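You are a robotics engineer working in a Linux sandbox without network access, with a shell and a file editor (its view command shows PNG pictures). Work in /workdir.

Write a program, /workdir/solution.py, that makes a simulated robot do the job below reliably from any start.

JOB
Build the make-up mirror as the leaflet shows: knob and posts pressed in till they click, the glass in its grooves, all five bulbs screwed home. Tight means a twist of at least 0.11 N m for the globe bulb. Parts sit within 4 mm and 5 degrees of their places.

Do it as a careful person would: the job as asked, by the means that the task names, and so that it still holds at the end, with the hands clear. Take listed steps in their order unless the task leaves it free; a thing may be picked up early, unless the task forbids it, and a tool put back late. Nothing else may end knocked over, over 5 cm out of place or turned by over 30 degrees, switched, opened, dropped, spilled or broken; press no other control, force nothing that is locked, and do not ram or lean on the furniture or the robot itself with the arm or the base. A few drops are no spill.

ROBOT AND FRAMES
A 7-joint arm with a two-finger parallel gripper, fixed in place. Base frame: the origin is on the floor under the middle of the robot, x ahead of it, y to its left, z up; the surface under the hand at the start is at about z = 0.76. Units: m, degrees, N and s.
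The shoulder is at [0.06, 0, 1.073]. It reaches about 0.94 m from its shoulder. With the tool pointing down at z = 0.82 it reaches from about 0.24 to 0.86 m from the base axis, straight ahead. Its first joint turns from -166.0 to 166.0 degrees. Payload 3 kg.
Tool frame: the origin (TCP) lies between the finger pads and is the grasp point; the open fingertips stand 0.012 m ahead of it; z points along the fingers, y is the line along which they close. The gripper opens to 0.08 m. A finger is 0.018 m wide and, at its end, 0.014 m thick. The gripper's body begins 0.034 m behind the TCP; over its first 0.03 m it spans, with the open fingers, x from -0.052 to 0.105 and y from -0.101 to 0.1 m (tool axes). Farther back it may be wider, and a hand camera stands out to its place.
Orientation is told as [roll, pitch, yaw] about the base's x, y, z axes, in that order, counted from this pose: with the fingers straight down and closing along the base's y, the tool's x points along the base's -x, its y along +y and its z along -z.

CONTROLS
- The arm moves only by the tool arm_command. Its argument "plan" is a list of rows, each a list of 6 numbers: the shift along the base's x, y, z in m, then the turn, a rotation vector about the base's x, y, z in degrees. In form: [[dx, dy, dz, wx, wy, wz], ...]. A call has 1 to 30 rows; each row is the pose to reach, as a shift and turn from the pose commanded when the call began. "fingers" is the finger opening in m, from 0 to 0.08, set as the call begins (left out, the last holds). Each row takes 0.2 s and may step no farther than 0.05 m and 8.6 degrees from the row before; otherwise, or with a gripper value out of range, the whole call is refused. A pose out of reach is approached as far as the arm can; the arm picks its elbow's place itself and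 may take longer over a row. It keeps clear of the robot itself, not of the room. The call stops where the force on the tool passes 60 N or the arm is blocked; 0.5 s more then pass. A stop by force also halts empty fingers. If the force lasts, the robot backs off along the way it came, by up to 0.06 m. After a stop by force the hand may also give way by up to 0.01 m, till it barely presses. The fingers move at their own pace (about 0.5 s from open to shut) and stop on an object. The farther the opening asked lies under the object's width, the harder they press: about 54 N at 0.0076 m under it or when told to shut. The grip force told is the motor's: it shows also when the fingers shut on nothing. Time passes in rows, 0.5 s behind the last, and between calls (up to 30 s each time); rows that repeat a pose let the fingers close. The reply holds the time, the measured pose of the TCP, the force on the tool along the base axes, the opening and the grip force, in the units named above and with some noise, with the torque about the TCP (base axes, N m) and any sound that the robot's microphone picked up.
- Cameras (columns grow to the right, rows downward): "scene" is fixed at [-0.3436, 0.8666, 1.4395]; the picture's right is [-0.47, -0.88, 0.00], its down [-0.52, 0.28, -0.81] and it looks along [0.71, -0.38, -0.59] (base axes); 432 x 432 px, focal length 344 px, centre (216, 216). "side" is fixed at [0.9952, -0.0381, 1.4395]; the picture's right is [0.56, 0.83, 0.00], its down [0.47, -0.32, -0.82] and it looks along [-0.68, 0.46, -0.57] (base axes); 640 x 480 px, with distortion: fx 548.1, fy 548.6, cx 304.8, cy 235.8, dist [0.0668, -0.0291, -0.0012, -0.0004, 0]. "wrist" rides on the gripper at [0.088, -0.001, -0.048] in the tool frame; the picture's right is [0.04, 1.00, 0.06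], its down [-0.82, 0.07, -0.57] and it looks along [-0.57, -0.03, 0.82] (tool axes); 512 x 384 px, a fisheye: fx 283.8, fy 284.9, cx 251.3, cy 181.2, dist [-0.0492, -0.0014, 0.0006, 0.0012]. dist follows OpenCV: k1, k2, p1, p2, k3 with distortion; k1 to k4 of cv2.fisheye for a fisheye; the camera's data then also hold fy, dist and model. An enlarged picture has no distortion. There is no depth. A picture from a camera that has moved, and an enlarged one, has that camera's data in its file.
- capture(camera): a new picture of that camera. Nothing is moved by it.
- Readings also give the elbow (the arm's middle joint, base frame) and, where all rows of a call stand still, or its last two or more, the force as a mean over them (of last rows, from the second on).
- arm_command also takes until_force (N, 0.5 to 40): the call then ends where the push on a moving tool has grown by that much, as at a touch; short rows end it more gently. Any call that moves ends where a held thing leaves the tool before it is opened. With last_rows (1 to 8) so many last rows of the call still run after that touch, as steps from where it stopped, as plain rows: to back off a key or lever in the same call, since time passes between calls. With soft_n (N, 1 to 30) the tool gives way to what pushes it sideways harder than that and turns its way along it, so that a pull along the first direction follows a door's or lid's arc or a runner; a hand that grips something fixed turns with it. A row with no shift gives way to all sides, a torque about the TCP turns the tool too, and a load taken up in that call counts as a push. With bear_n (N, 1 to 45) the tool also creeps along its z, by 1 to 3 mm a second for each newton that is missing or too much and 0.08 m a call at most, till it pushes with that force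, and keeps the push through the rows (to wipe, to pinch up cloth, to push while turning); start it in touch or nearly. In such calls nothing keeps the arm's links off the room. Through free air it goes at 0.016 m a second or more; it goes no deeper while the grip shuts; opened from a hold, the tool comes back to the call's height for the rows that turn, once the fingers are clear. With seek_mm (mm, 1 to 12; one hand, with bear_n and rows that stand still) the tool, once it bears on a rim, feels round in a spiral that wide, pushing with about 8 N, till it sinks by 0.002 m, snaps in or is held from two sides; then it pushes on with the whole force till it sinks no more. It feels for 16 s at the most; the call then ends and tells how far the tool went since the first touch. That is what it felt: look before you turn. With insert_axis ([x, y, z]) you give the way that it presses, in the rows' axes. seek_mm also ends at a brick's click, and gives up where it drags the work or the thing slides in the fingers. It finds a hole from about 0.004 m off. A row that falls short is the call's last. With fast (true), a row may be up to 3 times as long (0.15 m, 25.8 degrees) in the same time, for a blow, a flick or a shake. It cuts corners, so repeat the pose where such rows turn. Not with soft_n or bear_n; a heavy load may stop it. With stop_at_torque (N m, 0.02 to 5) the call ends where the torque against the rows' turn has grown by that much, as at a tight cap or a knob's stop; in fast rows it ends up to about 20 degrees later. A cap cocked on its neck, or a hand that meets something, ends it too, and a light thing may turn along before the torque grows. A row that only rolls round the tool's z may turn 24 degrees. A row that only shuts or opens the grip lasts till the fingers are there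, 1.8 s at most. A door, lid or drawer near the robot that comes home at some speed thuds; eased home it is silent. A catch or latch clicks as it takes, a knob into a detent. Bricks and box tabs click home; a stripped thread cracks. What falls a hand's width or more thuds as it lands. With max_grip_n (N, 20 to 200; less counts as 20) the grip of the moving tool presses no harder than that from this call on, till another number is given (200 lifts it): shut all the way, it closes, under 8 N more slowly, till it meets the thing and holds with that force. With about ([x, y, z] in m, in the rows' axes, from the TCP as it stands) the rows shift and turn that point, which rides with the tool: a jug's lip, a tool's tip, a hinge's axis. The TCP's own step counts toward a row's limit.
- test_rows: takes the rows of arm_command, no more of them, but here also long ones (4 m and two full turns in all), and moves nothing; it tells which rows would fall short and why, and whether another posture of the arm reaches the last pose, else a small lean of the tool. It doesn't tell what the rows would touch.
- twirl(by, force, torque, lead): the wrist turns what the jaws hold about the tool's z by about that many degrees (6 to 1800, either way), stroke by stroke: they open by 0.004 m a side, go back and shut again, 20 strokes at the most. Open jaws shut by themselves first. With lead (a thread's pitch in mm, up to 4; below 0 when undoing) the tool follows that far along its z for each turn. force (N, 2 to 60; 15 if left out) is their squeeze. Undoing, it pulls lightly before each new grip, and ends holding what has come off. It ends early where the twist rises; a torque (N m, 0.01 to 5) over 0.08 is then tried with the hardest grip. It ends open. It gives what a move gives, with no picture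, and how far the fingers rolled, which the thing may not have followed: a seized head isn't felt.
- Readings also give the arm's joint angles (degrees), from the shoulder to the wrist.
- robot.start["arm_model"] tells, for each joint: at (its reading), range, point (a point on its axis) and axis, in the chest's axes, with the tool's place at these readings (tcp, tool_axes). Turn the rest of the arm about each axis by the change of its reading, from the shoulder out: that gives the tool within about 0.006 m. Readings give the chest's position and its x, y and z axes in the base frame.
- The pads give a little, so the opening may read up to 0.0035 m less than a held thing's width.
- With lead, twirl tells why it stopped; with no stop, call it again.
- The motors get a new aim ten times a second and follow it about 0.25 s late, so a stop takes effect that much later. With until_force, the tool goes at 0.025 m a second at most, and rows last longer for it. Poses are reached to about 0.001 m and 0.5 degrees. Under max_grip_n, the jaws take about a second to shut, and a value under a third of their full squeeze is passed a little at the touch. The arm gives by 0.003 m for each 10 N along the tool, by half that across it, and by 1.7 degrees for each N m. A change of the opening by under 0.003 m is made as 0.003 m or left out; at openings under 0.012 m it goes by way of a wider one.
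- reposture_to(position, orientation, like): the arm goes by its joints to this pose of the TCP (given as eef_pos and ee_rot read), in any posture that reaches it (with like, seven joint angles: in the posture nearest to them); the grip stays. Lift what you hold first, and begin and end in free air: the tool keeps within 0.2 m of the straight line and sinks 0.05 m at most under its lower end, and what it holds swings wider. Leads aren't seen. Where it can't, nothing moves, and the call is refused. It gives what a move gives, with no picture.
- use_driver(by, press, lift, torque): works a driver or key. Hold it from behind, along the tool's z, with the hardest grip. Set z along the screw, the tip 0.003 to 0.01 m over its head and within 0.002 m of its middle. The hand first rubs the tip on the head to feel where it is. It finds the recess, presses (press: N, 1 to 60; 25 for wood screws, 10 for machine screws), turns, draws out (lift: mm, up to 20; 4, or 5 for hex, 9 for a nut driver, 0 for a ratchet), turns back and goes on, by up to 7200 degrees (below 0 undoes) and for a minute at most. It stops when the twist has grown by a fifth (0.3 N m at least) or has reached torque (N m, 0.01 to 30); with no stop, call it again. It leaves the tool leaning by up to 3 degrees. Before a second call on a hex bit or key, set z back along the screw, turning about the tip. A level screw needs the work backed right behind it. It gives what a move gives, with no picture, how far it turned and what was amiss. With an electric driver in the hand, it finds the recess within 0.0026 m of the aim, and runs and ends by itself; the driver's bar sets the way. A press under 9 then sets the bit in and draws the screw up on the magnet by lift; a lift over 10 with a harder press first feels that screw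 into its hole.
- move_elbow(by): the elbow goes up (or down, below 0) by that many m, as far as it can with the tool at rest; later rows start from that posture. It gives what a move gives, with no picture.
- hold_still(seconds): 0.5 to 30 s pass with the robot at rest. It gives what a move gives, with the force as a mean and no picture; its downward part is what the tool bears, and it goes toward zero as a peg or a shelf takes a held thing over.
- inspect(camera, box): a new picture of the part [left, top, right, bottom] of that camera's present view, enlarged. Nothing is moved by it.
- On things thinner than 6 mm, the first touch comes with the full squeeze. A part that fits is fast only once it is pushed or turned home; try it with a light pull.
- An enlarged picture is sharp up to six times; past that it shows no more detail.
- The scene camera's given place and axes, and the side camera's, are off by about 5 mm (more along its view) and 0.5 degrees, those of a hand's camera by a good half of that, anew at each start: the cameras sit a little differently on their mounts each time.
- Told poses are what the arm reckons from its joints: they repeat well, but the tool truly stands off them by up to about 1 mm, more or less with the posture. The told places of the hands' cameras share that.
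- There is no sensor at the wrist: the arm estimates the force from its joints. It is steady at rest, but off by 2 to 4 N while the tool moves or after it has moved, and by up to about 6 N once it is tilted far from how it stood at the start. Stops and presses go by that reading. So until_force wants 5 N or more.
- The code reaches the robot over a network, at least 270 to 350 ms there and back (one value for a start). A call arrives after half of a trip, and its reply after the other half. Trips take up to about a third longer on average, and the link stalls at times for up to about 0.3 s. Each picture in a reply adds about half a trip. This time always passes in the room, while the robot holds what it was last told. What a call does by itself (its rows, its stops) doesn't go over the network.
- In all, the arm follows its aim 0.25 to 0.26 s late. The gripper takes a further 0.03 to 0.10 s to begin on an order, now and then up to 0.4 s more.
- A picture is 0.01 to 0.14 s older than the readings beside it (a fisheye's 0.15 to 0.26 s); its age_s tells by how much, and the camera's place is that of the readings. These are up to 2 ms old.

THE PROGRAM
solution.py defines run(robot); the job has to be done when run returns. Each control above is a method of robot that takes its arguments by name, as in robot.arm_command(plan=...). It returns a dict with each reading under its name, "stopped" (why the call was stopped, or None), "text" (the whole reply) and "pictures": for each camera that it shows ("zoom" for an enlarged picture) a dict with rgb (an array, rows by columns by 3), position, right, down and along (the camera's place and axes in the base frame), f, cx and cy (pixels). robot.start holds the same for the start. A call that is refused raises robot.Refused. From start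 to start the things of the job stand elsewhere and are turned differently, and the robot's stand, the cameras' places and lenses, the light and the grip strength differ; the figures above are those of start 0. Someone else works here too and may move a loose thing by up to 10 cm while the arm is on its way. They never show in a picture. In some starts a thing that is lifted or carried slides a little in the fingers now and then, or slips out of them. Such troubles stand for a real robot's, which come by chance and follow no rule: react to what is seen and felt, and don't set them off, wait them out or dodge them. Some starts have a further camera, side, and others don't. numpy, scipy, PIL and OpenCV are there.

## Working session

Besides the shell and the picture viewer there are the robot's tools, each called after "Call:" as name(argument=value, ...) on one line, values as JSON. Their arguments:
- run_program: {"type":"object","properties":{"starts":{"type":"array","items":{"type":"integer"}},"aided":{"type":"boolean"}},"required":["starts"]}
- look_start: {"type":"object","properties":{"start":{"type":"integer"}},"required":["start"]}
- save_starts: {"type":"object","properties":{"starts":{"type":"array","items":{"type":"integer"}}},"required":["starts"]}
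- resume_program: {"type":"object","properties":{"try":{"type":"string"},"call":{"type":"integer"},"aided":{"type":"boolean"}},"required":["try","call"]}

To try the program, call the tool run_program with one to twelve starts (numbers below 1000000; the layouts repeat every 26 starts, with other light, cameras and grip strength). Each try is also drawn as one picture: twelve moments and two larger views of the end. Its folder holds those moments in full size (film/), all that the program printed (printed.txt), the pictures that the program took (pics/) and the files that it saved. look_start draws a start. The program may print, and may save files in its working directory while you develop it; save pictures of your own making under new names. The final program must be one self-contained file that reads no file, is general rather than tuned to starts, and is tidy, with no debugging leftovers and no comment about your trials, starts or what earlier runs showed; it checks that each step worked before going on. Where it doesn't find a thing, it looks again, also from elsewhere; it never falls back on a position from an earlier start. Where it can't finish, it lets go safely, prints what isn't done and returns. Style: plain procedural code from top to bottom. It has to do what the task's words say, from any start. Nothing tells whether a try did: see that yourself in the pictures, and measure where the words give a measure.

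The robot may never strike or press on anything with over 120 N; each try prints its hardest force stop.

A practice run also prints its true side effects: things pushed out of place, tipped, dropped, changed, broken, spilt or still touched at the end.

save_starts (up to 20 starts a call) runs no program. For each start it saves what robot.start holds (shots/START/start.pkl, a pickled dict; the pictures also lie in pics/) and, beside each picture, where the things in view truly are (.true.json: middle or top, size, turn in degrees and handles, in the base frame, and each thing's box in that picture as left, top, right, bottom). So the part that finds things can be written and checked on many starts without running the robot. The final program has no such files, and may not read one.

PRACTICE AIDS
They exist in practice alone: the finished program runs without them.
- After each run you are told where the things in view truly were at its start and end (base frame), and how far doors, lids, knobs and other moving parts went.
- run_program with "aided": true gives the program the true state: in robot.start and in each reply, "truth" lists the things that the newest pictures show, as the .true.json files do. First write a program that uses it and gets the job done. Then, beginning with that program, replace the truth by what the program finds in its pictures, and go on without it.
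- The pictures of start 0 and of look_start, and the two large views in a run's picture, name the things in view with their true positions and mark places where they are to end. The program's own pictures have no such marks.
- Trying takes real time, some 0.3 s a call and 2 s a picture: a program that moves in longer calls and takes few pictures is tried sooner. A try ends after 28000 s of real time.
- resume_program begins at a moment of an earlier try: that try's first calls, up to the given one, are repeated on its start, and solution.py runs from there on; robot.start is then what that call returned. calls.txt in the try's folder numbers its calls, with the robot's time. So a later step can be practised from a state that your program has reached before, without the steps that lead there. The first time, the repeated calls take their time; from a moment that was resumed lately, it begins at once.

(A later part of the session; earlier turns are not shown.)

```bash
cd /workdir && cat src/g_find.py
```

```text
# ------------------------------------------------------------------ finding things

def tealness(rgb):
    red, green, blue = np.moveaxis(rgb.astype(np.float32), -1, 0)
    return (np.minimum(green, 1.15 * blue) - red) / (green + red + 20)


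def rough_board(views):
    """Where the teal board lies, with its y away from the robot, or None."""
    step = 8 * MM
    ground = grid(np.arange(-0.6, 1.3, step), np.arange(-1.3, 1.3, step), [TABLE_HEIGHT])[:, :, 0]
    teal = np.zeros(ground.shape[:2], np.float32)
    for view in views:
        shade = np.clip(sample(tealness(view['rgb']), project(view, ground)), -0.1, 0.1)
        teal += shade * in_sight(view, ground) / 0.1
    spots = grid(np.arange(-58, 59), np.arange(-58, 59), [0])[:, :, 0] * step / MM
    reachable = np.linalg.norm(ground[..., :2], axis=-1) < 0.9
    found = []
    for yaw in range(0, 180, 2):
        outside = (np.abs(spots @ turn(yaw * EZ))[..., :2] - BOARD[:2]).max(-1)
        inner, outer = (outside < 0) & (outside > -40), (outside > 0) & (outside < 40)
        match = cv2.filter2D(teal, -1, inner / inner.sum() - outer / outer.sum()) * reachable
        found.append((match.max(), yaw, ground.reshape(-1, 3)[match.argmax()]))
    match, yaw, middle = max(found)
    away = turn(yaw * EZ)[:, 1] @ middle > 0
    return (middle, turn((yaw if away else yaw - 180) * EZ)) if match > 0.7 else None


def look_for_board():
    """Finds the board in the fixed cameras' pictures, or else by looking round with the hand."""
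    views = [wide_view(camera) for camera in ARM['robot'].start['pictures']]
    lookout = np.r_[ARM['aim'][0][:2], TABLE_HEIGHT + 0.4], ARM['aim'][1]
    for yaw in (30, 60, 0, -40, -80, 0):
        board = rough_board(views)
        if board:
            PLACE['board'] = board
            return
        if not glide(spun(lookout, yaw, ARM['shoulder']), 0.02):
            break
        views.append(wide_view())
    raise LookupError('the work board is not to be seen')


def edge_map(views, points, screens):
    """The edges that the pictures show on a level plane: two layers for the run of the level
    ones, and one for those that stand upright."""
    total, weights = 0, 0.7
    for view in views:
        steep = unit(eye_of(view)[0] - points)[..., 2]
        weight = in_sight(view, points, screens) * np.clip(steep, 0, 1) ** 2
        coarse = project(view, points), weight, unit(np.dstack(np.gradient(steep)))
        pixels, weight, rays = (cv2.resize(np.float32(table), None, fx=5, fy=5) for table in coarse)
        tone = cv2.GaussianBlur(sample(view['tone'], pixels), (0, 0), 0.7)
        slope = cv2.Sobel(tone, -1, 0, 1, scale=0.25) + 1j * cv2.Sobel(tone, -1, 1, 0, scale=0.25)
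        edges = -(slope ** 2).sum(2)
        edges *= weight / (np.abs(edges) + 0.3)
        upright = edges * (rays[..., 0] - 1j * rays[..., 1]) ** 2
        total, weights = total + np.array([edges.real, edges.imag, upright.real]), weights + weight
    return ndimage.gaussian_filter(total / weights, (0, 0.8, 0.8))


def candidates(views, drawing, area, half_size, yaws, count, screens=()):
    """The upright poses in a level area at which a drawing matches best."""
    step, scale = 1.5 * MM, KIT['scale'] * MM
    ground = grid(*(np.arange(-n, n + 1) for n in np.round(np.divide(half_size, 5 * step))), [0])
    ground = area[0] + 5 * step * ground[:, :, 0] @ area[1].T
    level, upright = drawing(np.array([0.01, 0.01, 1e4])), drawing(np.array([500, 500, 1e4]))
    level, upright = level[np.abs(level[:, 5]) < 0.1], upright[np.abs(upright[:, 5]) > 0.9]
    # An edge that runs on beyond the part's ends belongs to something else and counts against it.
    beyond = np.ptp(level[:, 0]) * np.eye(6)[0]
    votes = np.r_[np.repeat([-0.5, 1, -0.5], len(level)), np.ones(len(upright))]
    level = np.vstack([level - beyond, level, level + beyond])
    edges = np.vstack([level, upright])
    layers = np.r_[(level[:, 2].max() - level[:, 2]) // 8, -1 - upright[:, 2] // 40]
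    maps = {layer: edge_map(views, ground + edges[layers == layer, 2].mean() * scale * EZ, screens)
            for layer in set(layers)}
    if len(upright):
        maps[-1] = np.mean([maps.pop(layer) for layer in set(layers[layers < 0])], axis=0)
    channels = [(layer, k) for layer in maps for k in ((2,) if layer < 0 else (0, 1))]
    best, best_yaw = -1, 0
    for yaw in yaws:
        cells = np.round(edges[:, :3] @ turn(yaw * EZ).T * scale / step).astype(int)[:, :2]
        doubled, half = np.radians(2 * (heading(edges[:, 3:]) + yaw)), np.abs(cells).max(0)
        runs, match = [votes * np.cos(doubled), votes * np.sin(doubled), votes], 0
        for layer, channel in channels:
            stencil, chosen = np.zeros(2 * half + 1), np.maximum(layers, -1) == layer
            np.add.at(stencil, tuple((cells + half)[chosen].T), runs[channel][chosen])
            match = match + cv2.filter2D(maps[layer][channel], -1, stencil)
        best, best_yaw = np.maximum(best, match), np.where(match > best, yaw, best_yaw)
    peaks = np.argwhere(best == ndimage.maximum_filter(best, 9))
    peaks = peaks[np.argsort(-best[tuple(peaks.T)])[:count]]
    return [compose(area, (np.r_[peak - (np.array(best.shape) - 1) / 2, 0] * step,
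                           turn(best_yaw[tuple(peak)] * EZ))) for peak in peaks]


def surface_points(views):
    """Points on patterned surfaces, from pictures that were taken close to each other."""
    eye, axes = eye_of(views[0])
    spread = grid(np.linspace(-0.66, 0.66, 80), np.linspace(-0.86, 0.86, 104))[..., ::-1]
    angle = np.linalg.norm(spread, axis=-1, keepdims=True)
    rays = np.dstack([spread * np.sinc(angle / np.pi), np.cos(angle)]) @ axes.T
    patterns = [view['tone'] - cv2.GaussianBlur(view['tone'], (0, 0), 4) for view in views]
    nearness, costs = np.linspace(0.05, 4.5, 110), []
    for near in nearness:
        pixels = [cv2.resize(project(view, eye + rays / near), None, fx=4, fy=4) for view in views]
        first, *others = map(sample, patterns, pixels)
        unlike = sum((other - first) ** 2 for other in others).sum(2)
        costs.append(cv2.blur(unlike, (8, 8))[2::4, 2::4])
    costs = np.array(costs)
    best = costs.argmin(0)
    rival = np.where(np.abs(np.arange(len(costs))[:, None, None] - best) > 4, costs, np.inf).min(0)
    slopes = sum(slope ** 2 for slope in np.gradient(first, axis=(0, 1))).sum(2)
    contrast = cv2.blur(slopes, (4, 4))[2::4, 2::4]
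    sure = rival > 2 * costs.min(0) + 0.02
    sure &= contrast > 0.2 * ndimage.maximum_filter(contrast, 5)
    agree = sum(np.roll(sure, step, (0, 1)) & (np.abs(np.roll(best, step, (0, 1)) - best) <= 1)
                for step in grid(range(-1, 2), range(-1, 2)).reshape(-1, 2).astype(int))
    return (eye + rays / nearness[best][..., None])[sure & (agree >= 3)]


def tube_points(views):
    """Points on the purple tube beside the board, whose flat end is too plain to give a depth."""
    points = on_part(PLACE['board'], grid(range(-560, 561, 4), range(-280, 281, 4), [11])[:, :, 0])
    votes = 0
    for view in views:
        red, green, blue = np.moveaxis(sample(view['rgb'], project(view, points)), -1, 0)
        weight = in_sight(view, points) * unit(eye_of(view)[0] - points)[..., 2] ** 6
        votes += weight * np.where((blue > 1.12 * green) & (red > green), 1, -1)
    return points[ndimage.binary_opening(votes > 0) & (beside_board(points) > 4)]


def colour_at(views, point, screens):
    colours = [sample(view['rgb'], project(view, point)[None, None])[0, 0]
               for view in views if in_sight(view, point, screens)]
    return np.median(colours, axis=0) if len(colours) > 1 else np.zeros(3)


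def plausible(kind, views, pose, screens):
    """Bulbs are white and lie clear of the other parts; the knob and the posts are brass."""
    red, green, blue = colour_at(views, box_of(kind, pose)[0], screens)
    if kind != 'bulb':
        return kind not in ('knob', 'post') or red > 1.3 * blue
    gap = min(box_gaps((pose[0] - middle)[None] @ axes, [0], [half])[0]
              for middle, axes, half in screens)
    return gap > 12 * MM and min(red, green, blue) > max(40, 0.68 * max(red, green, blue))


def aim_bulb(views, middle, screens):
    """A bulb's pose round its globe's middle."""
    poses = [(middle, turn(yaw * EZ) @ turn(tilt * EY))
             for yaw in range(0, 360, 15) for tilt in (70, 90)]
    if middle[2] - PLACE['board'][0][2] > 28 * MM:
        poses.append((middle, LEVEL))
    for reaches, kept in (((3, 2), 5), ((2, 1.5, 1), 1)):
        finds = [fit(views, bulb_edges, pose, [0.5, 0.5, 0.5, 8, 8, 12], reaches, screens=screens)
                 for pose in poses]
        poses = [pose for pose, _ in ranked(views, bulb_edges, finds, screens)[:kept]]
    return poses[0]


def post_guesses(upright):
    """How a post with this top may stand: turned either way, upright or leaning in a holder."""
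    top, poses = on_part(upright, POST[2] * EZ), [upright]
    for foot in on_part(PLACE['board'], POCKETS):
        lean = swing(EZ, unit(top - foot))
        if 2 < length(lean) < 25:
            poses.append((foot, turn(lean) @ upright[1]))
    return [(foot, axes @ turn(yaw * EZ)) for foot, axes in poses for yaw in (0, 90)]


def find_parts(views, kind, count):
    """The poses of so many parts of a kind on and round the board or in open seats, or of fewer."""
    yaws = {'glass': range(180), 'rail': range(180), 'post': range(0, 180, 10)}.get(kind, [0])
    drawing, heights, play = DRAWINGS[kind], [0], [4, 4, 0.5, 0, 0, 5]
    if kind == 'post':  # it may stick part way up in its holder
        heights, play = [0, 8], [4, 4, 2, 0.5, 0.5, 5]
    if kind == 'bulb':
        drawing, heights, play = globe_edges, [12, 19, 30, 40], [5, 5, 8, 0, 0, 0]
    screens, finds = screens_but(), []
    for height in heights:
        area = on_part(PLACE['board'], [50, 30, height]), PLACE['board'][1]
        for pose in candidates(views, drawing, area, (0.6, 0.33), yaws, 24, screens):
            finds += [fit(views, drawing, guess, play, (4, 3, 2, 1.5), screens=screens)
                      for guess in (post_guesses(pose) if kind == 'post' else [pose])]
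    for point in vacant(kind) if kind == next_step() else []:
        finds.append(fit(views, drawing, seat_at(point), [1] * 6, (4, 3, 2, 1.5), screens=screens))
    poses, spacing = [], 0.07 if kind == 'post' else 0.025
    for pose, match in sorted(finds, key=lambda found: -found[1]):
        apart = all(length(pose[0] - other[0]) > spacing for other in poses)
        if apart and len(poses) <= count and plausible(kind, views, pose, screens): print('%s%.2f' % (kind[0] if len(poses) < count else '/', match), end=' ')  #D
        if apart and (len(poses) == count or match < .36) and plausible(kind, views, pose, screens): break  #D
        if len(poses) < count and match > 0.36 and apart and plausible(kind, views, pose, screens):
            poses.append(aim_bulb(views, pose[0], screens) if kind == 'bulb' else pose)
    return poses


def find_fallen_post(views, name):
    """Notes where a post lies that has fallen over, flat or with one end on something."""
    screens, finds = screens_but(), []
    for roll, height in grid([0, 90], [8, 20]).reshape(-1, 2):
        lying = -POST[2] / 2 * EX, turn(90 * EY) @ turn(roll * EZ)
        drawing = functools.partial(moved_edges, post_side_edges, lying)
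        area = on_part(PLACE['board'], [50, 30, height]), PLACE['board'][1]
        for pose in candidates(views, drawing, area, (0.6, 0.33), range(180), 12, screens):
            pose, match = fit(views, drawing, pose, [5, 4, 8, 0, 6, 3], (5, 4, 3, 2, 1.5),
                              pivot=pose, screens=screens)
            pose = on_part(pose, lying[0]), pose[1] @ lying[1]
            known = any(length(box_of(other, PLACE[other])[0] - box_of(name, pose)[0]) < 0.02
                        for other in loose_parts('post'))
            if match > 0.4 and not known and plausible('post', views, pose, screens):
                finds.append((pose, match))
    print('   fallen', [loc(pose) + '%.2f' % match for pose, match in finds])  #D
    if finds:
        PLACE[name] = best_of(finds)[0]


def move_mirror(pose):
    """Takes a new pose of the base, and moves all the fitted parts with it."""
    change = compose(pose, inverse(PLACE['base']))
    for part in KIT['fitted']:
        PLACE[part] = compose(change, PLACE[part])


def find_base(views):
    """Finds the mirror base and with it the board's height, the kit's size and the mount."""
    finds = []
    for height in range(-14, 23, 6):
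        area = shifted(PLACE['board'], height * MM * EZ)
        for pose in candidates(views, base_edges, area, (0.36, 0.27), range(-44, 45, 2), 2):
            pose, match = fit(views, base_edges, pose, [10, 10, 10, 0, 0, 3],
                              (6, 5, 4, 3, 2, 2, 1.5), calibrating=True)
            finds.append(((pose, KIT['scale'], ARM['mount']), match))
            KIT['scale'], ARM['mount'] = 1.0, np.zeros(6)
    found, match = best_of(finds)
    print('   base %.2f' % match, found[1:])  #D
    if match < 0.4:
        raise LookupError('the mirror base is not to be seen')
    PLACE['base'], KIT['scale'], ARM['mount'] = found


def find_mirror(views):
    """Finds the base again, with all that is fitted to it."""
    pose, match = best_of(
        fit(views, base_edges, pose, [5, 5, 0, 0, 0, 3], (4, 3, 2, 1.5, 1))
        for pose in candidates(views, base_edges, PLACE['base'], (0.3, 0.25), range(-88, 89, 2), 6))
    print('   mirror', loc(pose), '%.2f' % match)  #D
    if match < 0.3:
        raise LookupError('the mirror is not to be seen')
    move_mirror(pose)


def check_rail(views):
    """Takes the rail and the bulbs as loose again, if it is no longer to be seen on the posts."""
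    _, match = fit(views, rail_edges, PLACE['rail'], [1] * 6, (4, 3, 2, 1.5),
                   screens=screens_but('rail'))
    for name in PARTS[4:] if match < 0.3 else []:
        KIT['fitted'].pop(name, None)
        KIT['fast'].discard(name)


def find_board(views):
    """Measures the board's outline, at the height at which the base stands."""
    rough = np.r_[PLACE['board'][0][:2], PLACE['base'][0][2]], PLACE['board'][1]
    PLACE['board'] = best_of(fit(views, board_edges, (on_part(rough, [*shift, 0]), rough[1]),
                                 [20, 20, 0, 0, 0, 3], (16, 12, 8, 5, 3, 2))
                             for shift in grid([-15, 0, 15], [-8, 8]).reshape(-1, 2))[0]


def calibrate(wide_views):
    """Measures the base closely from all sides, with the hand tilted each way."""
    base, views = PLACE['base'], []
    middle, yaw = on_part(base, BASE[2] * EZ), heading(base[1][:, 1])
    stances = (175, 30, 0), (90, 10, 0), (0, 10, -28), (0, -18, 0), (0, 10, 28), (-70, 10, 0)
    for about, *lean in stances:
        go_and_see('base', on_part(base, [*HOLES, SHAFT]), tool_axes(yaw + about, *lean), 0.28)
        views.append(close_view(middle, 0.14))
    before = KIT['scale'], ARM['mount']
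    pose, match = fit(views + wide_views, base_edges, base, [10, 10, 10, 0, 0, 3],
                      (4, 3, 2, 2, 1.5, 1, 1, 0.7, 0.5), screens=screens_but('base'),
                      calibrating=True)
    print('   calibrate %.2f' % match, KIT['scale'], ARM['mount'], pose[0] * 1000)  #D
    if match < 0.45:
        KIT['scale'], ARM['mount'] = before
        raise RuntimeError('the mirror base could not be measured')
    PLACE['base'], KIT['measured'] = pose, True


def map_room(sets):
    """Notes the surfaces off the board, but for the parts. What stands behind the board is taken to
    go on backward, or upward if it is tall, and the unseen space high over it counts as taken."""
    points = np.vstack([surface_points(views) for views in sets])
    points = points[cKDTree(points).query(points, 5)[1]].mean(1)
    parts = np.vstack([on_part(pose, skin_of(kind_of(name))) for name, pose in PLACE.items()])
    points = points[cKDTree(parts).query(points)[0] > 18 * MM]
    middle, axes = PLACE['board']
    (_, behind, heights), beside = ((points - middle) @ axes / MM).T, beside_board(points)
    chosen = (heights > 12) & (beside > 12) & (beside < 350)
    deep = points[chosen & (heights > 45) & (heights < 120) & (behind > 200)]
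    tall = points[chosen & (heights > 240)][::3]
    unseen = grid(range(-600, 801, 30), range(240, 361, 40), range(620, 801, 30)).reshape(-1, 3)
    KIT['room'] = np.vstack([points[chosen], on_part(PLACE['board'], unseen),
                             *(deep + 0.025 * k * axes[:, 1] for k in range(1, 4)),
                             *(tall + 0.03 * k * EZ for k in range(1, 8))])


def scan_table(offset):
    """Pictures of the work from its front, in sets of three for depth, and from its back."""
    board, sets, views = PLACE['board'], [], []
    yaw, height = heading(board[1][:, 1]), 360 if ARM['held'] else 310
    for x in (400, 180, -40, -260):
        station = within_reach((on_part(board, [x + offset, -175, height]), tool_axes(yaw, -10)))
        travel(station)
        sets.append([wide_view()])
        for shift in ([-20, 0, 45], [-50, 0, 0]):
            glide(shifted(station, board[1] @ shift * MM))
            sets[-1].append(wide_view())
    map_room(sets)
    for x in (-270, -100, 70, 240, 410):
        spots = on_part(board, [[x + offset, y, height] for y in (60, 30, 0, -40, -80)])
        stations = [within_reach((spot, tool_axes(yaw + 180, 15))) for spot in spots]
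        travel(stations[np.argmax(np.minimum(leeway(stations, ARM['width'], obstacles()), 17))])
        views.append(wide_view())
    return sets, [views[0] for views in sets] + views


def find_loose_parts(views):
    """Notes anew where all the parts are that are neither fitted nor held."""
    loose = [name for name in PARTS if name not in KIT['fitted'] and name != ARM['held']]
    for name in loose:
        PLACE.pop(name, None)
    for kind in ('glass', 'rail', 'post', 'bulb', 'knob'):
        names = [name for name in loose if kind_of(name) == kind]
        if names:
            PLACE.update(zip(names, find_parts(views, kind, len(names))))
    for name in loose:
        if kind_of(name) == 'post' and name not in PLACE:
            find_fallen_post(views, name)
    for name in loose_parts():
        for point in vacant(kind_of(name)):
            if length(PLACE[name][0] - seat_at(point)[0]) < 8 * MM:
                note_fitted(name, point)


def survey():
    """Looks over the whole table, each time from slightly other places, and notes all parts."""
    KIT.update(surveys=KIT['surveys'] + 1, surveyed=False)
    if not KIT['measured']:
        look_for_board()
    sets, views = scan_table((-50, 0, 50)[KIT['surveys'] % 3])
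    if KIT['measured']:
        find_mirror(views)
    else:
        find_base(views)
        find_board(views)
        for names in (['glass'], ['post 1', 'post 2']):
            PLACE.update(zip(names, find_parts(views, kind_of(names[0]), len(names))))
        calibrate(views)
    if 'rail' in KIT['fitted']:
        check_rail(views)
    find_board(views)
    find_loose_parts(views)
    map_room(sets)
    if KIT['troubles'] < 2:  # where nothing else helps, the fingers may brush the tube
        KIT['room'] = np.vstack([KIT['room'], tube_points(views)])
    missed, KIT['missing'] = KIT['missing'], [name for name in PARTS if name not in PLACE]
    if len(KIT['missing']) > len(missed):
        raise LookupError('not to be seen: ' + ', '.join(KIT['missing']))
    KIT['surveyed'] = True
```

```bash
cd /workdir && cat src/d_parts.py src/e_fit.py src/f_move.py
```

```text
# ------------------------------------------------------------------ drawings of the parts
# A drawing lists the edges that show from an eye's place: rows of a point and a direction.

BOARD = np.array([387.5, 151.0, 6.0])      # half length, half width, height
BASE = np.array([122.7, 51.0, 28.7])
POST = np.array([9.5, 11.45, 155.0])
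GLASS = np.array([84.85, 1.9, 120.0])
RAIL = np.array([130.2, 19.86, 21.3])
KNOB = np.array([12.3, 12.3, 18.3])
HOLES = np.array([[-89.7, 20.9, BASE[2]], [89.7, 20.9, BASE[2]]])
SHAFT = np.array([0, -30.1, BASE[2] + 11.45])
SOCKETS = np.array([[56.56 * k, 0, 36.2] for k in range(-2, 3)])
GLOBE = 16.95                              # its radius; a bulb is drawn round its middle
THREAD, PITCH = 5.9, 2.6                   # how far a bulb is screwed down in all, and in one turn
SEATS = {'knob': [[*SHAFT[:2], BASE[2]]], 'post': HOLES - 20.7 * EZ, 'glass': [HOLES.mean(0)],
         'rail': [[0, 20.9, 151.9]], 'bulb': SOCKETS + [0, 20.9, 151.9 + 30.5]}  # on the base
POCKETS = np.array([[-175, 81, 0], [175, 81, 0]])  # on the board, for the posts
BULB_HOLDERS = [(180, 0), (255, 0), (331, 0), (255, 81), (331, 81)]
HOLDERS = ([([x, y, 7.2], [15, 15, 7.2]) for x, y in BULB_HOLDERS]  # middle, half sizes
           + [(pocket + 6 * EZ, [19, 21, 6]) for pocket in POCKETS]
           + [([x, -38, 11], [7.5, 12.5, 11]) for x in (-331, -218)])
CLIPS = np.array([-274.3, -38, 0])         # the middle between the two that are for the glass


def line(start, end, spacing):
    start, way = np.array(start, float), np.subtract(end, start)
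    count = max(2, round(length(way) / spacing))
    shares = (np.arange(count)[:, None] + 0.5) / count
    return np.hstack([start + shares * way, np.tile(unit(way), (count, 1))])


def rectangle(middle, half_x, half_y, spacing, inset=0.5):
    sides = [(half_y * EY, (half_x - inset) * EX), (half_x * EX, (half_y - inset) * EY)]
    return np.vstack([line(middle + sign * out - along, middle + sign * out + along, spacing)
                      for out, along in sides for sign in (-1, 1)])


def ring(middle, radius, count, axis=EZ):
    first = unit(np.cross(axis, [0.6, 0.8, 0.013]))
    angles = np.arange(count)[:, None] * 2 * np.pi / count
    out = np.cos(angles) * first + np.sin(angles) * np.cross(axis, first)
    return np.hstack([middle + radius * out, np.cross(axis, out)])


def ball(eye, middle, radius, count):
    share = min(radius / length(eye - middle), 0.9)
    return ring(middle + (eye - middle) * share ** 2, radius * np.sqrt(1 - share ** 2), count,
                unit(eye - middle))


def drum(eye, foot, foot_radius, height, top_radius, count):
    """The outline of an upright cylinder or cone."""
    side, top = unit(np.cross(EZ, eye - foot + 1e-6)), foot + height * EZ
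    edges = [line(foot + sign * foot_radius * side, top + sign * top_radius * side, 1.5)
             for sign in (-1, 1)]
    for middle, radius, end in ((foot, foot_radius, -1), (top, top_radius, 1)):
        rim = ring(middle, radius, count)
        near = ((rim[:, :3] - middle) * (eye - rim[:, :3])).sum(1) > 0
        edges.append(rim[near != (end * (eye - middle)[2] > 0)])
    return np.vstack(edges)


def block(eye, size, rounding, spacing):
    """The outline of a block with rounded edges."""
    edges = rectangle(0 * EZ, size[0] - rounding, size[1] - rounding, spacing, 3)
    out = np.abs(edges[:, [4, 3, 5]]) * np.sign(edges[:, :3])
    near = ((eye - edges[:, :3]) * out).sum(1) > rounding
    edges[:, 2] = np.where(near, rounding, size[2] - rounding)
    grazed = unit(np.cross(edges[:, 3:], edges[:, :3] - eye))
    edges[:, :3] += rounding * grazed * np.sign((grazed * out).sum(1, keepdims=True))
    return edges


def board_edges(eye):
    return rectangle(-1.3 * EZ, *BOARD[:2], 8, 25)


def base_edges(eye):
    """Its outline, the two holes for the posts and the shaft for the knob."""
    holes = [rectangle(hole - deep * EZ, 10.88 - less, 12.8 - less, 2)
             for hole in HOLES for deep, less in ((0, 0), (1.33, 1.14))]
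    return np.vstack([block(eye, BASE, 3.5, 4), *holes, ring(SHAFT, 1.9, 8),
                      ring(SHAFT - 1.13 * EZ, 2.8, 12)])


def clips_edges(eye):
    return np.vstack([rectangle(middle, 7.05, 4.7, 1.5, 1)
                      for middle in grid([-56.55, 56.55], [-7.65, 7.65], [22]).reshape(-1, 3)])


def knob_edges(eye):
    body = drum(eye, 0 * EZ, 12.1, 16.2, 12.1, 40)
    from_above = eye[2] > 1.7 * length(eye[:2])
    return np.vstack([ring(KNOB[2] * EZ, 10.85, 40), body[from_above | (body[:, 2] < 16)]])


def post_edges(eye):
    """An H-shaped bar with a bevelled top."""
    half_x, half_y, top = POST
    edges = [rectangle(np.array([0, sign * 7.14, top - deep]), half_x - less, 4.31 - less, 1.5)
             for sign in (-1, 1) for deep, less in ((0, 1.6), (2.63, 0))]
    for x, y in grid([-half_x, half_x], [-half_y, -2.83, 2.83, half_y]).reshape(-1, 2):
        if (eye[0] - x) * x > 0 or (abs(y) == half_y and (eye[1] - y) * y > 0):
            edges.append(line([x, y, 24], [x, y, top - 3], 6))
    return np.vstack(edges)


def post_end(eye, height, less=0.0):
    """The edges round one end of a post that lie on the eye's side."""
    rim = np.vstack([rectangle(middle, POST[0] - less, 4.31 - less, 0.7, 1)
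                     for middle in np.array([[0, -7.14, height], [0, 7.14, height]])])
    outer = np.sign(rim[:, :2]) * (np.abs(rim[:, :2]) > POST[:2] - less - 0.1)
    return rim[outer @ eye[:2] > 20]


def held_post_edges(eye):
    return np.vstack([post_edges(eye), post_end(eye, 0)])


def post_side_edges(eye):
    sides = post_edges(eye)
    return np.vstack([sides[sides[:, 5] > 0.9], post_end(eye, 0), post_end(eye, POST[2] - 2.63),
                      post_end(eye, POST[2], 1.6)])


def moved_edges(drawing, pose, eye):
    edges = drawing((eye - pose[0]) @ pose[1])
    return np.hstack([pose[0] + edges[:, :3] @ pose[1].T, edges[:, 3:] @ pose[1].T])


def glass_edges(eye):
    """A thin plate, standing on a long side."""
    half_x, half_y, top = GLASS
    near_x, near_y = np.sign(eye[:2]) * GLASS[:2]
    if abs(eye[1]) < 10 and length(eye) < 400:  # edge on: three corners, both sides of the bevels
        edges = [line([x * 0.998, -1.2, z], [x * 0.998, 1.2, z], 0.15)
                 for x, z in ((near_x, 0.2), (near_x, top - 0.2), (-near_x, top - 0.2))]
        for y, less in ((-1.83, 0.3), (-1.5, 0), (1.5, 0), (1.83, 0.3)):
            corner = [near_x * (1 - less / half_x), y, top - less]
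            edges += [line([-near_x, y, corner[2]], corner, 6), line([corner[0], y, 0], corner, 6)]
        return np.vstack(edges)
    edges = [rectangle(top * EZ, half_x, half_y, 4),
             line([-half_x, near_y, 0], [half_x, near_y, 0], 6)]
    for x, y in grid([-half_x, half_x], [-half_y, half_y]).reshape(-1, 2):
        if (eye[0] - x) * x > 0 or y == near_y:
            edges.append(line([x, y, 0], [x, y, top], 4))
    return np.vstack(edges)


def glass_top_edges(eye):
    edges = glass_edges(eye)
    return edges[edges[:, 2] > GLASS[2] - 1]


def rail_edges(eye):
    """Its outline, its sockets and the globes of the bulbs that are screwed home."""
    globes = [KIT['fitted'][name] - SEATS['rail'][0] for name in KIT['fast'] if 'bulb' in name]
    edges = [block(eye, RAIL, 2.9, 4)]
    edges += [ball(eye, globe - THREAD * EZ, GLOBE - 0.1, 40) for globe in globes]
    for socket in SOCKETS:
        steep = unit(eye - socket)[2]
        if steep > 0.25:
            edges += [ring(socket - deep * EZ, radius, 20)
                      for deep, radius in ((0, 10.83), (0, 7.6), (1.05, 6.74))]
        if steep < 0.6:
            edges.append(drum(eye, socket - 14.9 * EZ, 10.83, 14.9, 10.83, 20))
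    return np.vstack(edges)


def globe_edges(eye):
    return ball(eye, 0 * EZ, GLOBE - 0.1, 60)


def bulb_edges(eye):
    """The globe, the neck and the cap, as far as they do not hide each other."""
    globe, tip, rim = globe_edges(eye), ball(eye, -32.2 * EZ, 6.07, 32), ring(-24.8 * EZ, 9.0, 48)
    neck, cap = drum(eye, -24.8 * EZ, 9.0, 10.5, 9.96, 4), drum(eye, -33 * EZ, 6.0, 8, 6.0, 4)
    side, slope = unit(np.cross(EZ, eye)), (eye[2] + 24.8) / length(eye[:2])
    bare = cap[:, 2] < -24.8 - 6.7 * slope
    clear = (rim[:, :2] @ eye[:2] > 0) | ((slope < -0.05) & (np.abs(rim[:, :3] @ side) > 6.6))
    stem = np.vstack([neck[neck[:, 5] > 0.5], rim[clear], cap[bare & (cap[:, 5] > 0.5)],
                      tip[tip[:, 2] < -32.2]])
    way = unit(stem[:, :3] - eye)
    behind = (np.linalg.norm(np.cross(way, eye), axis=1) < GLOBE + 0.3) & (stem[:, :3] @ eye < 0)
    covered = (np.abs(globe[:, :3] @ side) < 10) & (globe[:, 2] < -11)
    return np.vstack([globe[~covered], stem[~behind]])


DRAWINGS = {'base': base_edges, 'knob': knob_edges, 'post': post_edges, 'glass': glass_edges,
            'rail': rail_edges, 'bulb': bulb_edges, 'clips': clips_edges}
SIZES = {'base': BASE, 'knob': KNOB, 'post': POST, 'glass': GLASS, 'rail': RAIL}


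def kind_of(name):
    return name.split()[0]


def box_of(name, pose):
    """A part as a box: middle, axes and half sizes."""
    if kind_of(name) == 'bulb':
        return on_part(pose, -11 * EZ), pose[1], np.array([13, 13, 27]) * MM
    half = SIZES[kind_of(name)] * [1, 1, 0.5]
    return on_part(pose, half[2] * EZ), pose[1], half * KIT['scale'] * MM


def seat_at(point):
    return on_part(PLACE['base'], point), PLACE['base'][1]


def vacant(kind):
    """The seats for a kind of part that are still empty, as points of the base's drawing."""
    return [point for point in np.array(SEATS[kind])
            if not any(np.allclose(point, taken) for taken in KIT['fitted'].values())]


def next_step():
    return next((kind for kind in SEATS if vacant(kind)), None)


def note_fitted(name, point):
    PLACE[name], KIT['fitted'][name] = seat_at(point), point


def loose_parts(kind=''):
    return [name for name in PARTS
            if name.startswith(kind) and name in PLACE and name not in KIT['fitted']]


def is_lying(name):
    return tilt_of(PLACE[name][1][:, 2]) > 30


def is_fallen_post(name):
    return kind_of(name) == 'post' and is_lying(name)


def drawing_of(name):
    """A part's drawing. That of a held part leaves out what the grip turns from the camera."""
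    if is_fallen_post(name):
        return post_side_edges
    if name == ARM['held']:
        camera = eye_of(view_from(inverse(ARM['grip'])))[0] / (KIT['scale'] * MM)
        if kind_of(name) == 'post':
            return held_post_edges if camera[2] > POST[2] + 12 else post_side_edges
        if name == 'glass' and abs(camera[0]) < GLASS[0]:
            return glass_top_edges
    return DRAWINGS[kind_of(name)]


def screens_but(*names):
    return [box_of(name, pose) for name, pose in PLACE.items()
            if name not in ('board', ARM['held'], *names)]


def box_skin(middle, half, spacing=4):
    points = grid(*(np.linspace(-h, h, int(2 * h / spacing) + 2) for h in half)).reshape(-1, 3)
    return middle + points[(np.abs(points) == half)[:, :2].any(1) | (points[:, 2] == half[2])]


def round_skin(middle, heights, radii):
    return np.vstack([ring(middle + z * EZ, np.interp(z, heights, radii), 20)[:, :3]
                      for z in np.linspace(heights[0], heights[-1], 2 + int(np.ptp(heights) / 3))])


@functools.cache
def skin_of(kind):
    """Points all over a part's surface."""
    if kind == 'board':
        holders = [box_skin(*holder) for holder in HOLDERS]
        return np.vstack([rectangle(-EZ, *BOARD[:2], 6)[:, :3], *holders])
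    if kind == 'bulb':
        return round_skin(0 * EZ, [-38, -26, -25, -14, -9, -3, 3, 9, 14, 17],
                          [6, 6, 9, 10, 14.4, 16.8, 16.8, 14.4, 9.6, 3])
    if kind == 'knob':
        return round_skin(0 * EZ, [0, KNOB[2]], KNOB[:2])
    half = SIZES[kind] * [1, 1, 0.5]
    skin = [box_skin(half[2] * EZ, half, 5 if kind == 'rail' else 7)]
    if kind == 'rail':
        skin += [round_skin(socket, [-6, 0], [11, 11]) for socket in SOCKETS]
    return np.vstack(skin)
# ------------------------------------------------------------------ fitting drawings to pictures

def edges_in(view, drawing, pose, screens):
    """The points and directions of a drawing's edges that a picture can show."""
    edges = drawing((eye_of(view)[0] - pose[0]) @ pose[1] / (KIT['scale'] * MM))
    points, ways = on_part(pose, edges[:, :3]), edges[:, 3:] @ pose[1].T
    seen = in_sight(view, points, screens)
    return points[seen], ways[seen]


def search_edges(view, points, ways, reach):
    """Looks across each edge, reach mm to either side, for the nearest clear one in the picture.

    Gives the directions of the search, the offsets found and a pixel's size in mm, and how
    clear each find is, from 0 to 1.
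    """
    sides = unit(np.cross(ways, points - eye_of(view)[0]))
    pixels = project(view, points)
    along = unit(project(view, points + 0.1 * MM * ways) - pixels)
    across = along[:, ::-1] * [-1, 1]
    gain = ((project(view, points + MM * sides) - pixels) * across).sum(1)
    span = np.maximum(reach * np.abs(gain), 2.0)
    count = int(min(50, np.ceil(2 * np.median(span))))
    shares = np.linspace(-1, 1, 2 * count + 1)
    spots = pixels[:, None] + (shares * span[:, None])[..., None] * across[:, None]
    stride = np.maximum(0.8, span / count)[:, None]
    step = sum(sign * sample(view['tone'], spots + (stride * (sign * across + k * along))[:, None],
                             cv2.INTER_CUBIC) for sign in (-1, 1) for k in (-2, 0, 2))
    step = np.linalg.norm(step, axis=2) / 3
    before, here, after = step[:, :-2], step[:, 1:-1], step[:, 2:]
    merit = ((here >= before) & (here > after)) * here / (here + 1) * np.exp(-shares[1:-1] ** 2)
    best = np.arange(len(points)), merit.argmax(1)
    finer = 0.5 * (before - after)[best] / np.minimum((before + after - 2 * here)[best], -1e-6)
    offsets = (shares[1:-1][best[1]] + np.clip(finer, -1, 1) / count) * span / gain
    clear = (merit[best] > 0) * np.clip((here[best] - 0.25) / 0.6, 0, 1)
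    return sides, offsets, 1 / np.abs(gain), clear


def fit(views, drawing, pose, play, reaches=(3, 2, 1.5, 1, 0.7, 0.5), pivot=None, screens=(),
        calibrating=False):
    """Moves a drawing onto its edges in the pictures. Gives its pose and the share that matches.

    play tells how far it may shift (mm) and turn (degrees) along the pivot's axes. With
    calibrating, the kit's size and the error of the camera's mount are found as well.
    """
    centre, axes = pivot or (pose[0], LEVEL)
    play = np.r_[play, calibrating * np.array([0.03, 3, 3, 3, 0.3, 0.3, 0.3])] + 1e-9
    moved = np.r_[np.zeros(7), calibrating * ARM['mount']] / play
    match = 0.0
    for reach in reaches:
        rows = []
        for view in views:
            points, ways = edges_in(view, drawing, pose, screens)
            if len(points) < 8:
                continue
            sides, offsets, grain, clear = search_edges(view, points, ways, reach)
            eye, eye_axes = eye_of(view)
            rows.append(np.c_[sides @ axes,
                              np.radians(np.cross(points - centre, sides)) @ axes / MM,
                              (sides * (points - pose[0])).sum(1) / MM,
                              -sides @ eye_axes,
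                              -np.radians(np.cross(points - eye, sides)) @ eye_axes / MM,
                              offsets, grain, clear])
        if not rows:
            return pose, 0.0
        rows = np.vstack(rows)
        effect, (offsets, grain, clear) = rows[:, :13] * play, rows[:, 13:].T
        change = np.zeros(13)
        for _ in range(6):
            miss = (effect @ change - offsets) / (0.3 * np.maximum(reach, 1.5 * grain))
            weighted = effect.T * clear / (1 + miss ** 2) / (0.25 + grain ** 2)
            change = np.linalg.solve(weighted @ effect + np.eye(13), weighted @ offsets - moved)
        match = np.mean(clear * np.exp(-((effect @ change - offsets) / (0.3 + 0.6 * grain)) ** 2))
        moved += change
        change *= play
        spin = turn(axes @ change[3:6])
        pose = centre + spin @ (pose[0] - centre) + axes @ change[:3] * MM, spin @ pose[1]
        centre = centre + axes @ change[:3] * MM
        KIT['scale'] *= 1 + change[6]
        ARM['mount'] = ARM['mount'] + change[7:]
    return pose, float(match)


def best_of(finds):
    return max(finds, key=lambda found: found[1])


def ranked(views, drawing, finds, screens):
    """The finds by how many edges match beyond chance, so that none wins by hiding its edges."""
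    gains = [(match - 0.35) * sum(len(edges_in(view, drawing, pose, screens)[0]) for view in views)
             for pose, match in finds]
    return [finds[k] for k in np.argsort(np.negative(gains))]
# ------------------------------------------------------------------ keeping clear

# The arm as balls, in mm: how far behind the TCP or the wrist, how far aside, and the radius.
WRIST = [(120, 49), (150, 49), (185, 54), (220, 56), (260, 58)]
FOREARM = [(0, -10, 64), (0, 40, 62), (0, 90, 64), (70, 80, 58), (130, 35, 88), (210, 10, 80),
           (290, 0, 85)]
# Lines of sight of the hand camera, as turns of the tool's z; the last ones look past a held part.
GAZES = [[0, -32, 0], [0, -16, 0], [15, -30, 0], [-15, -30, 0], [38, -30, 0], [-38, -30, 0]]


def obstacles(*skipped):
    skins = [on_part(pose, skin_of(kind_of(name))) for name, pose in PLACE.items()
             if name not in (ARM['held'], *skipped)]
    return cKDTree(np.vstack([KIT['room'], *skins]))


def box_gaps(points, middles, halves):
    """For each box, the distance to the nearest point; below zero where one lies inside."""
    if not len(points):
        return np.full(len(middles), np.inf)
    over = np.abs(points[:, None] - middles) - halves
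    return (np.linalg.norm(np.maximum(over, 0), axis=2) + np.minimum(over.max(2), 0)).min(0)


def beside_board(points):
    """How far points lie outside the board's outline, in mm."""
    local = (points - PLACE['board'][0]) @ PLACE['board'][1] / (KIT['scale'] * MM)
    return (np.abs(local[..., :2]) - BOARD[:2]).max(-1)


def height_of(points):
    """How high points are over the board, or over the table beside it, in mm."""
    return (points[..., 2] - PLACE['board'][0][2]) / MM + BOARD[2] * (beside_board(points) > 4)


def leeway(poses, widths, around, laden=False):
    """For each tool pose the room that is left, in mm; a joint near its limit counts alike."""
    angles, slack = postures(poses)
    joints, spins, tcp, tool = linkage(angles)
    balls = [(tcp - back * MM * tool[:, :, 2], radius) for back, radius in WRIST]
    balls += [(joints[:, 5] + (aside * spins[:, 5] - back * spins[:, 4]) * MM, radius)
              for back, aside, radius in FOREARM]
    room = np.min([around.query(middle, distance_upper_bound=0.15)[0] / MM - radius
                   for middle, radius in balls], axis=0)
    room = np.minimum(room, np.minimum(2 * slack - 6, 30))
    for index in np.flatnonzero(room > 0):
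        position, axes = poses[index]
        middles, halves = hand_blocks(np.broadcast_to(widths, len(poses))[index]).swapaxes(0, 1)
        spare = np.where(np.arange(len(middles)) < 6, 0, 4)
        lowest = height_of(position + middles @ axes.T * MM) - halves @ np.abs(axes[2])
        points = (around.data - position) @ axes / MM
        points = points[(np.abs(points - [30, 0, -64]) < [120, 133, 106]).all(1)]
        by_fingers = points[(np.abs(points[:, 0]) < 40) & (np.abs(points[:, 1]) < 80)]
        gaps = np.r_[box_gaps(by_fingers, middles[:6], halves[:6]),
                     box_gaps(points[points[:, 2] < -5], middles[6:], halves[6:])]
        gaps -= np.clip(gaps / 2, 0, spare)
        room[index] = min(room[index], gaps.min(), 3 * (lowest - 2 * spare - 0.7).min())
        if laden:
            middle, box_axes, half = box_of(ARM['held'], compose(poses[index], ARM['grip']))
            gap = box_gaps((around.data - middle) @ box_axes, [0], [half])[0] / MM
            room[index] = min(room[index], gap, height_of(middle) - half @ np.abs(box_axes[2]) / MM)
    return room


def roomiest(routes, around, ends):
    """The first of some routes that leaves all the room wanted, or else the best, and the share
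    of that room that it leaves. Less is wanted near the ends, given with their own room."""
    best = None, -np.inf
    for stops in routes:
        poses = [pose for leg in zip(stops, stops[1:]) for pose in path(*leg, 0.015, eased=False)]
        places = np.array([pose[0] for pose in poses])
        near = [room - 1 + 0.1 * np.linalg.norm(places - end[0], axis=1) / MM for end, room in ends]
        wanted = np.minimum(np.min(near, axis=0), 25)
        least = np.minimum(wanted, min(4, *(room - 1 for _, room in ends))) - 2
        shares = (leeway(poses, ARM['width'], around, bool(ARM['held'])) - least) / (wanted - least)
        best = best_of([best, (stops, shares.min())])
        if best[1] > 0.8:
            break
    return best


def way_up(pose, height, around, ends):
    """The stops from a pose up to a height: straight up, or first aside under an overhang."""
    rise = height - pose[0][2]
    if rise < 0.01:
        return [pose]
    sidesteps = [far * turn(yaw * EZ)[:, 0] + min(up, rise) * EZ
                 for far, up in ((0.025, 0.04), (0.05, 0.04), (0.07, 0.01))
                 for yaw in range(0, 360, 30)]
    routes = ([*stops, within_reach((np.r_[stops[-1][0][:2], height], pose[1]))]
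              for stops in [[pose]] + [[pose, shifted(pose, step)] for step in sidesteps])
    return roomiest(routes, around, ends)[0]


def routes_to(goal, around, ends):
    """Lists of stops: the straight way if it is short, then higher and higher ones."""
    start = ARM['aim']
    if length((goal[0] - start[0])[:2]) < 0.12:
        yield [start, goal]
    for height in PLACE['board'][0][2] + np.arange(0.2, 0.45, 0.06):
        yield way_up(start, height, around, ends) + way_up(goal, height, around, ends)[::-1]


def travel(*goals):
    """Goes straight, or over the things in between, to the first of some poses in free air
    to which there is a clear way."""
    around = obstacles()
    for goal in goals:
        ends = [ARM['aim'], goal]
        ends = list(zip(ends, leeway(ends, ARM['width'], around, bool(ARM['held']))))
        stops, share = roomiest(routes_to(goal, around, ends), around, ends)
        if share < 0.8 or len(stops) > 4: print('   travel: share %.2f ends %.1f %.1f, %d stops' % (share, ends[0][1], ends[1][1], len(stops)))  #D
        if share >= 0:
            break
    else:
        raise RuntimeError('there is no clear way')
    raise_elbow()
    for stop in stops[1:]:
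        if not glide(stop):
            raise RuntimeError(f"the arm did not get there ({ARM['stopped'] or 'out of reach'})")
        raise_elbow()


def go_and_see(name, points, axes, distance):
    """Brings the camera to where it sees these points of a part, with the tool's axes and the
    distance as near to the given ones as it can. After each trouble it looks from another side."""
    points, axes = np.reshape(points, (-1, 3)), turn(25 * KIT['troubles'] * EZ) @ axes
    middle, screens = points.mean(0), screens_but(name)
    upright = pointing_down(axes)
    outward = turn(20 * np.cross(-EZ, unit(middle - ARM['shoulder'])))
    poses, costs = [], []
    for gaze in GAZES:
        for yaw, farther in grid(range(-180, 180, 20), [0, 0.05, 0.1, 0.17]).reshape(-1, 2):
            sight = ARM['camera'][0] + (distance + farther) * turn(gaze)[:, 2]
            spin, cost = turn(yaw * EZ), abs(yaw) / 40 + farther * 25 + (gaze != GAZES[0]) * 0.4
            for rank, tool in enumerate((spin @ axes, spin @ upright, outward @ spin @ upright)):
                poses.append((middle - tool @ sight, tool))
                hidden = 1 - in_sight(view_from(poses[-1]), points, screens).mean()
                costs.append(cost + rank * 0.7 + 8 * hidden)
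    around = obstacles()
    for batch in np.array_split(np.argsort(costs), 18):
        room = leeway([poses[k] for k in batch], ARM['width'], around, bool(ARM['held']))
        if room.max() > 15:
            return travel(*(poses[k] for k in batch[room > 15][:12]))
    raise RuntimeError(f'there is no place to see the {name} from')
```

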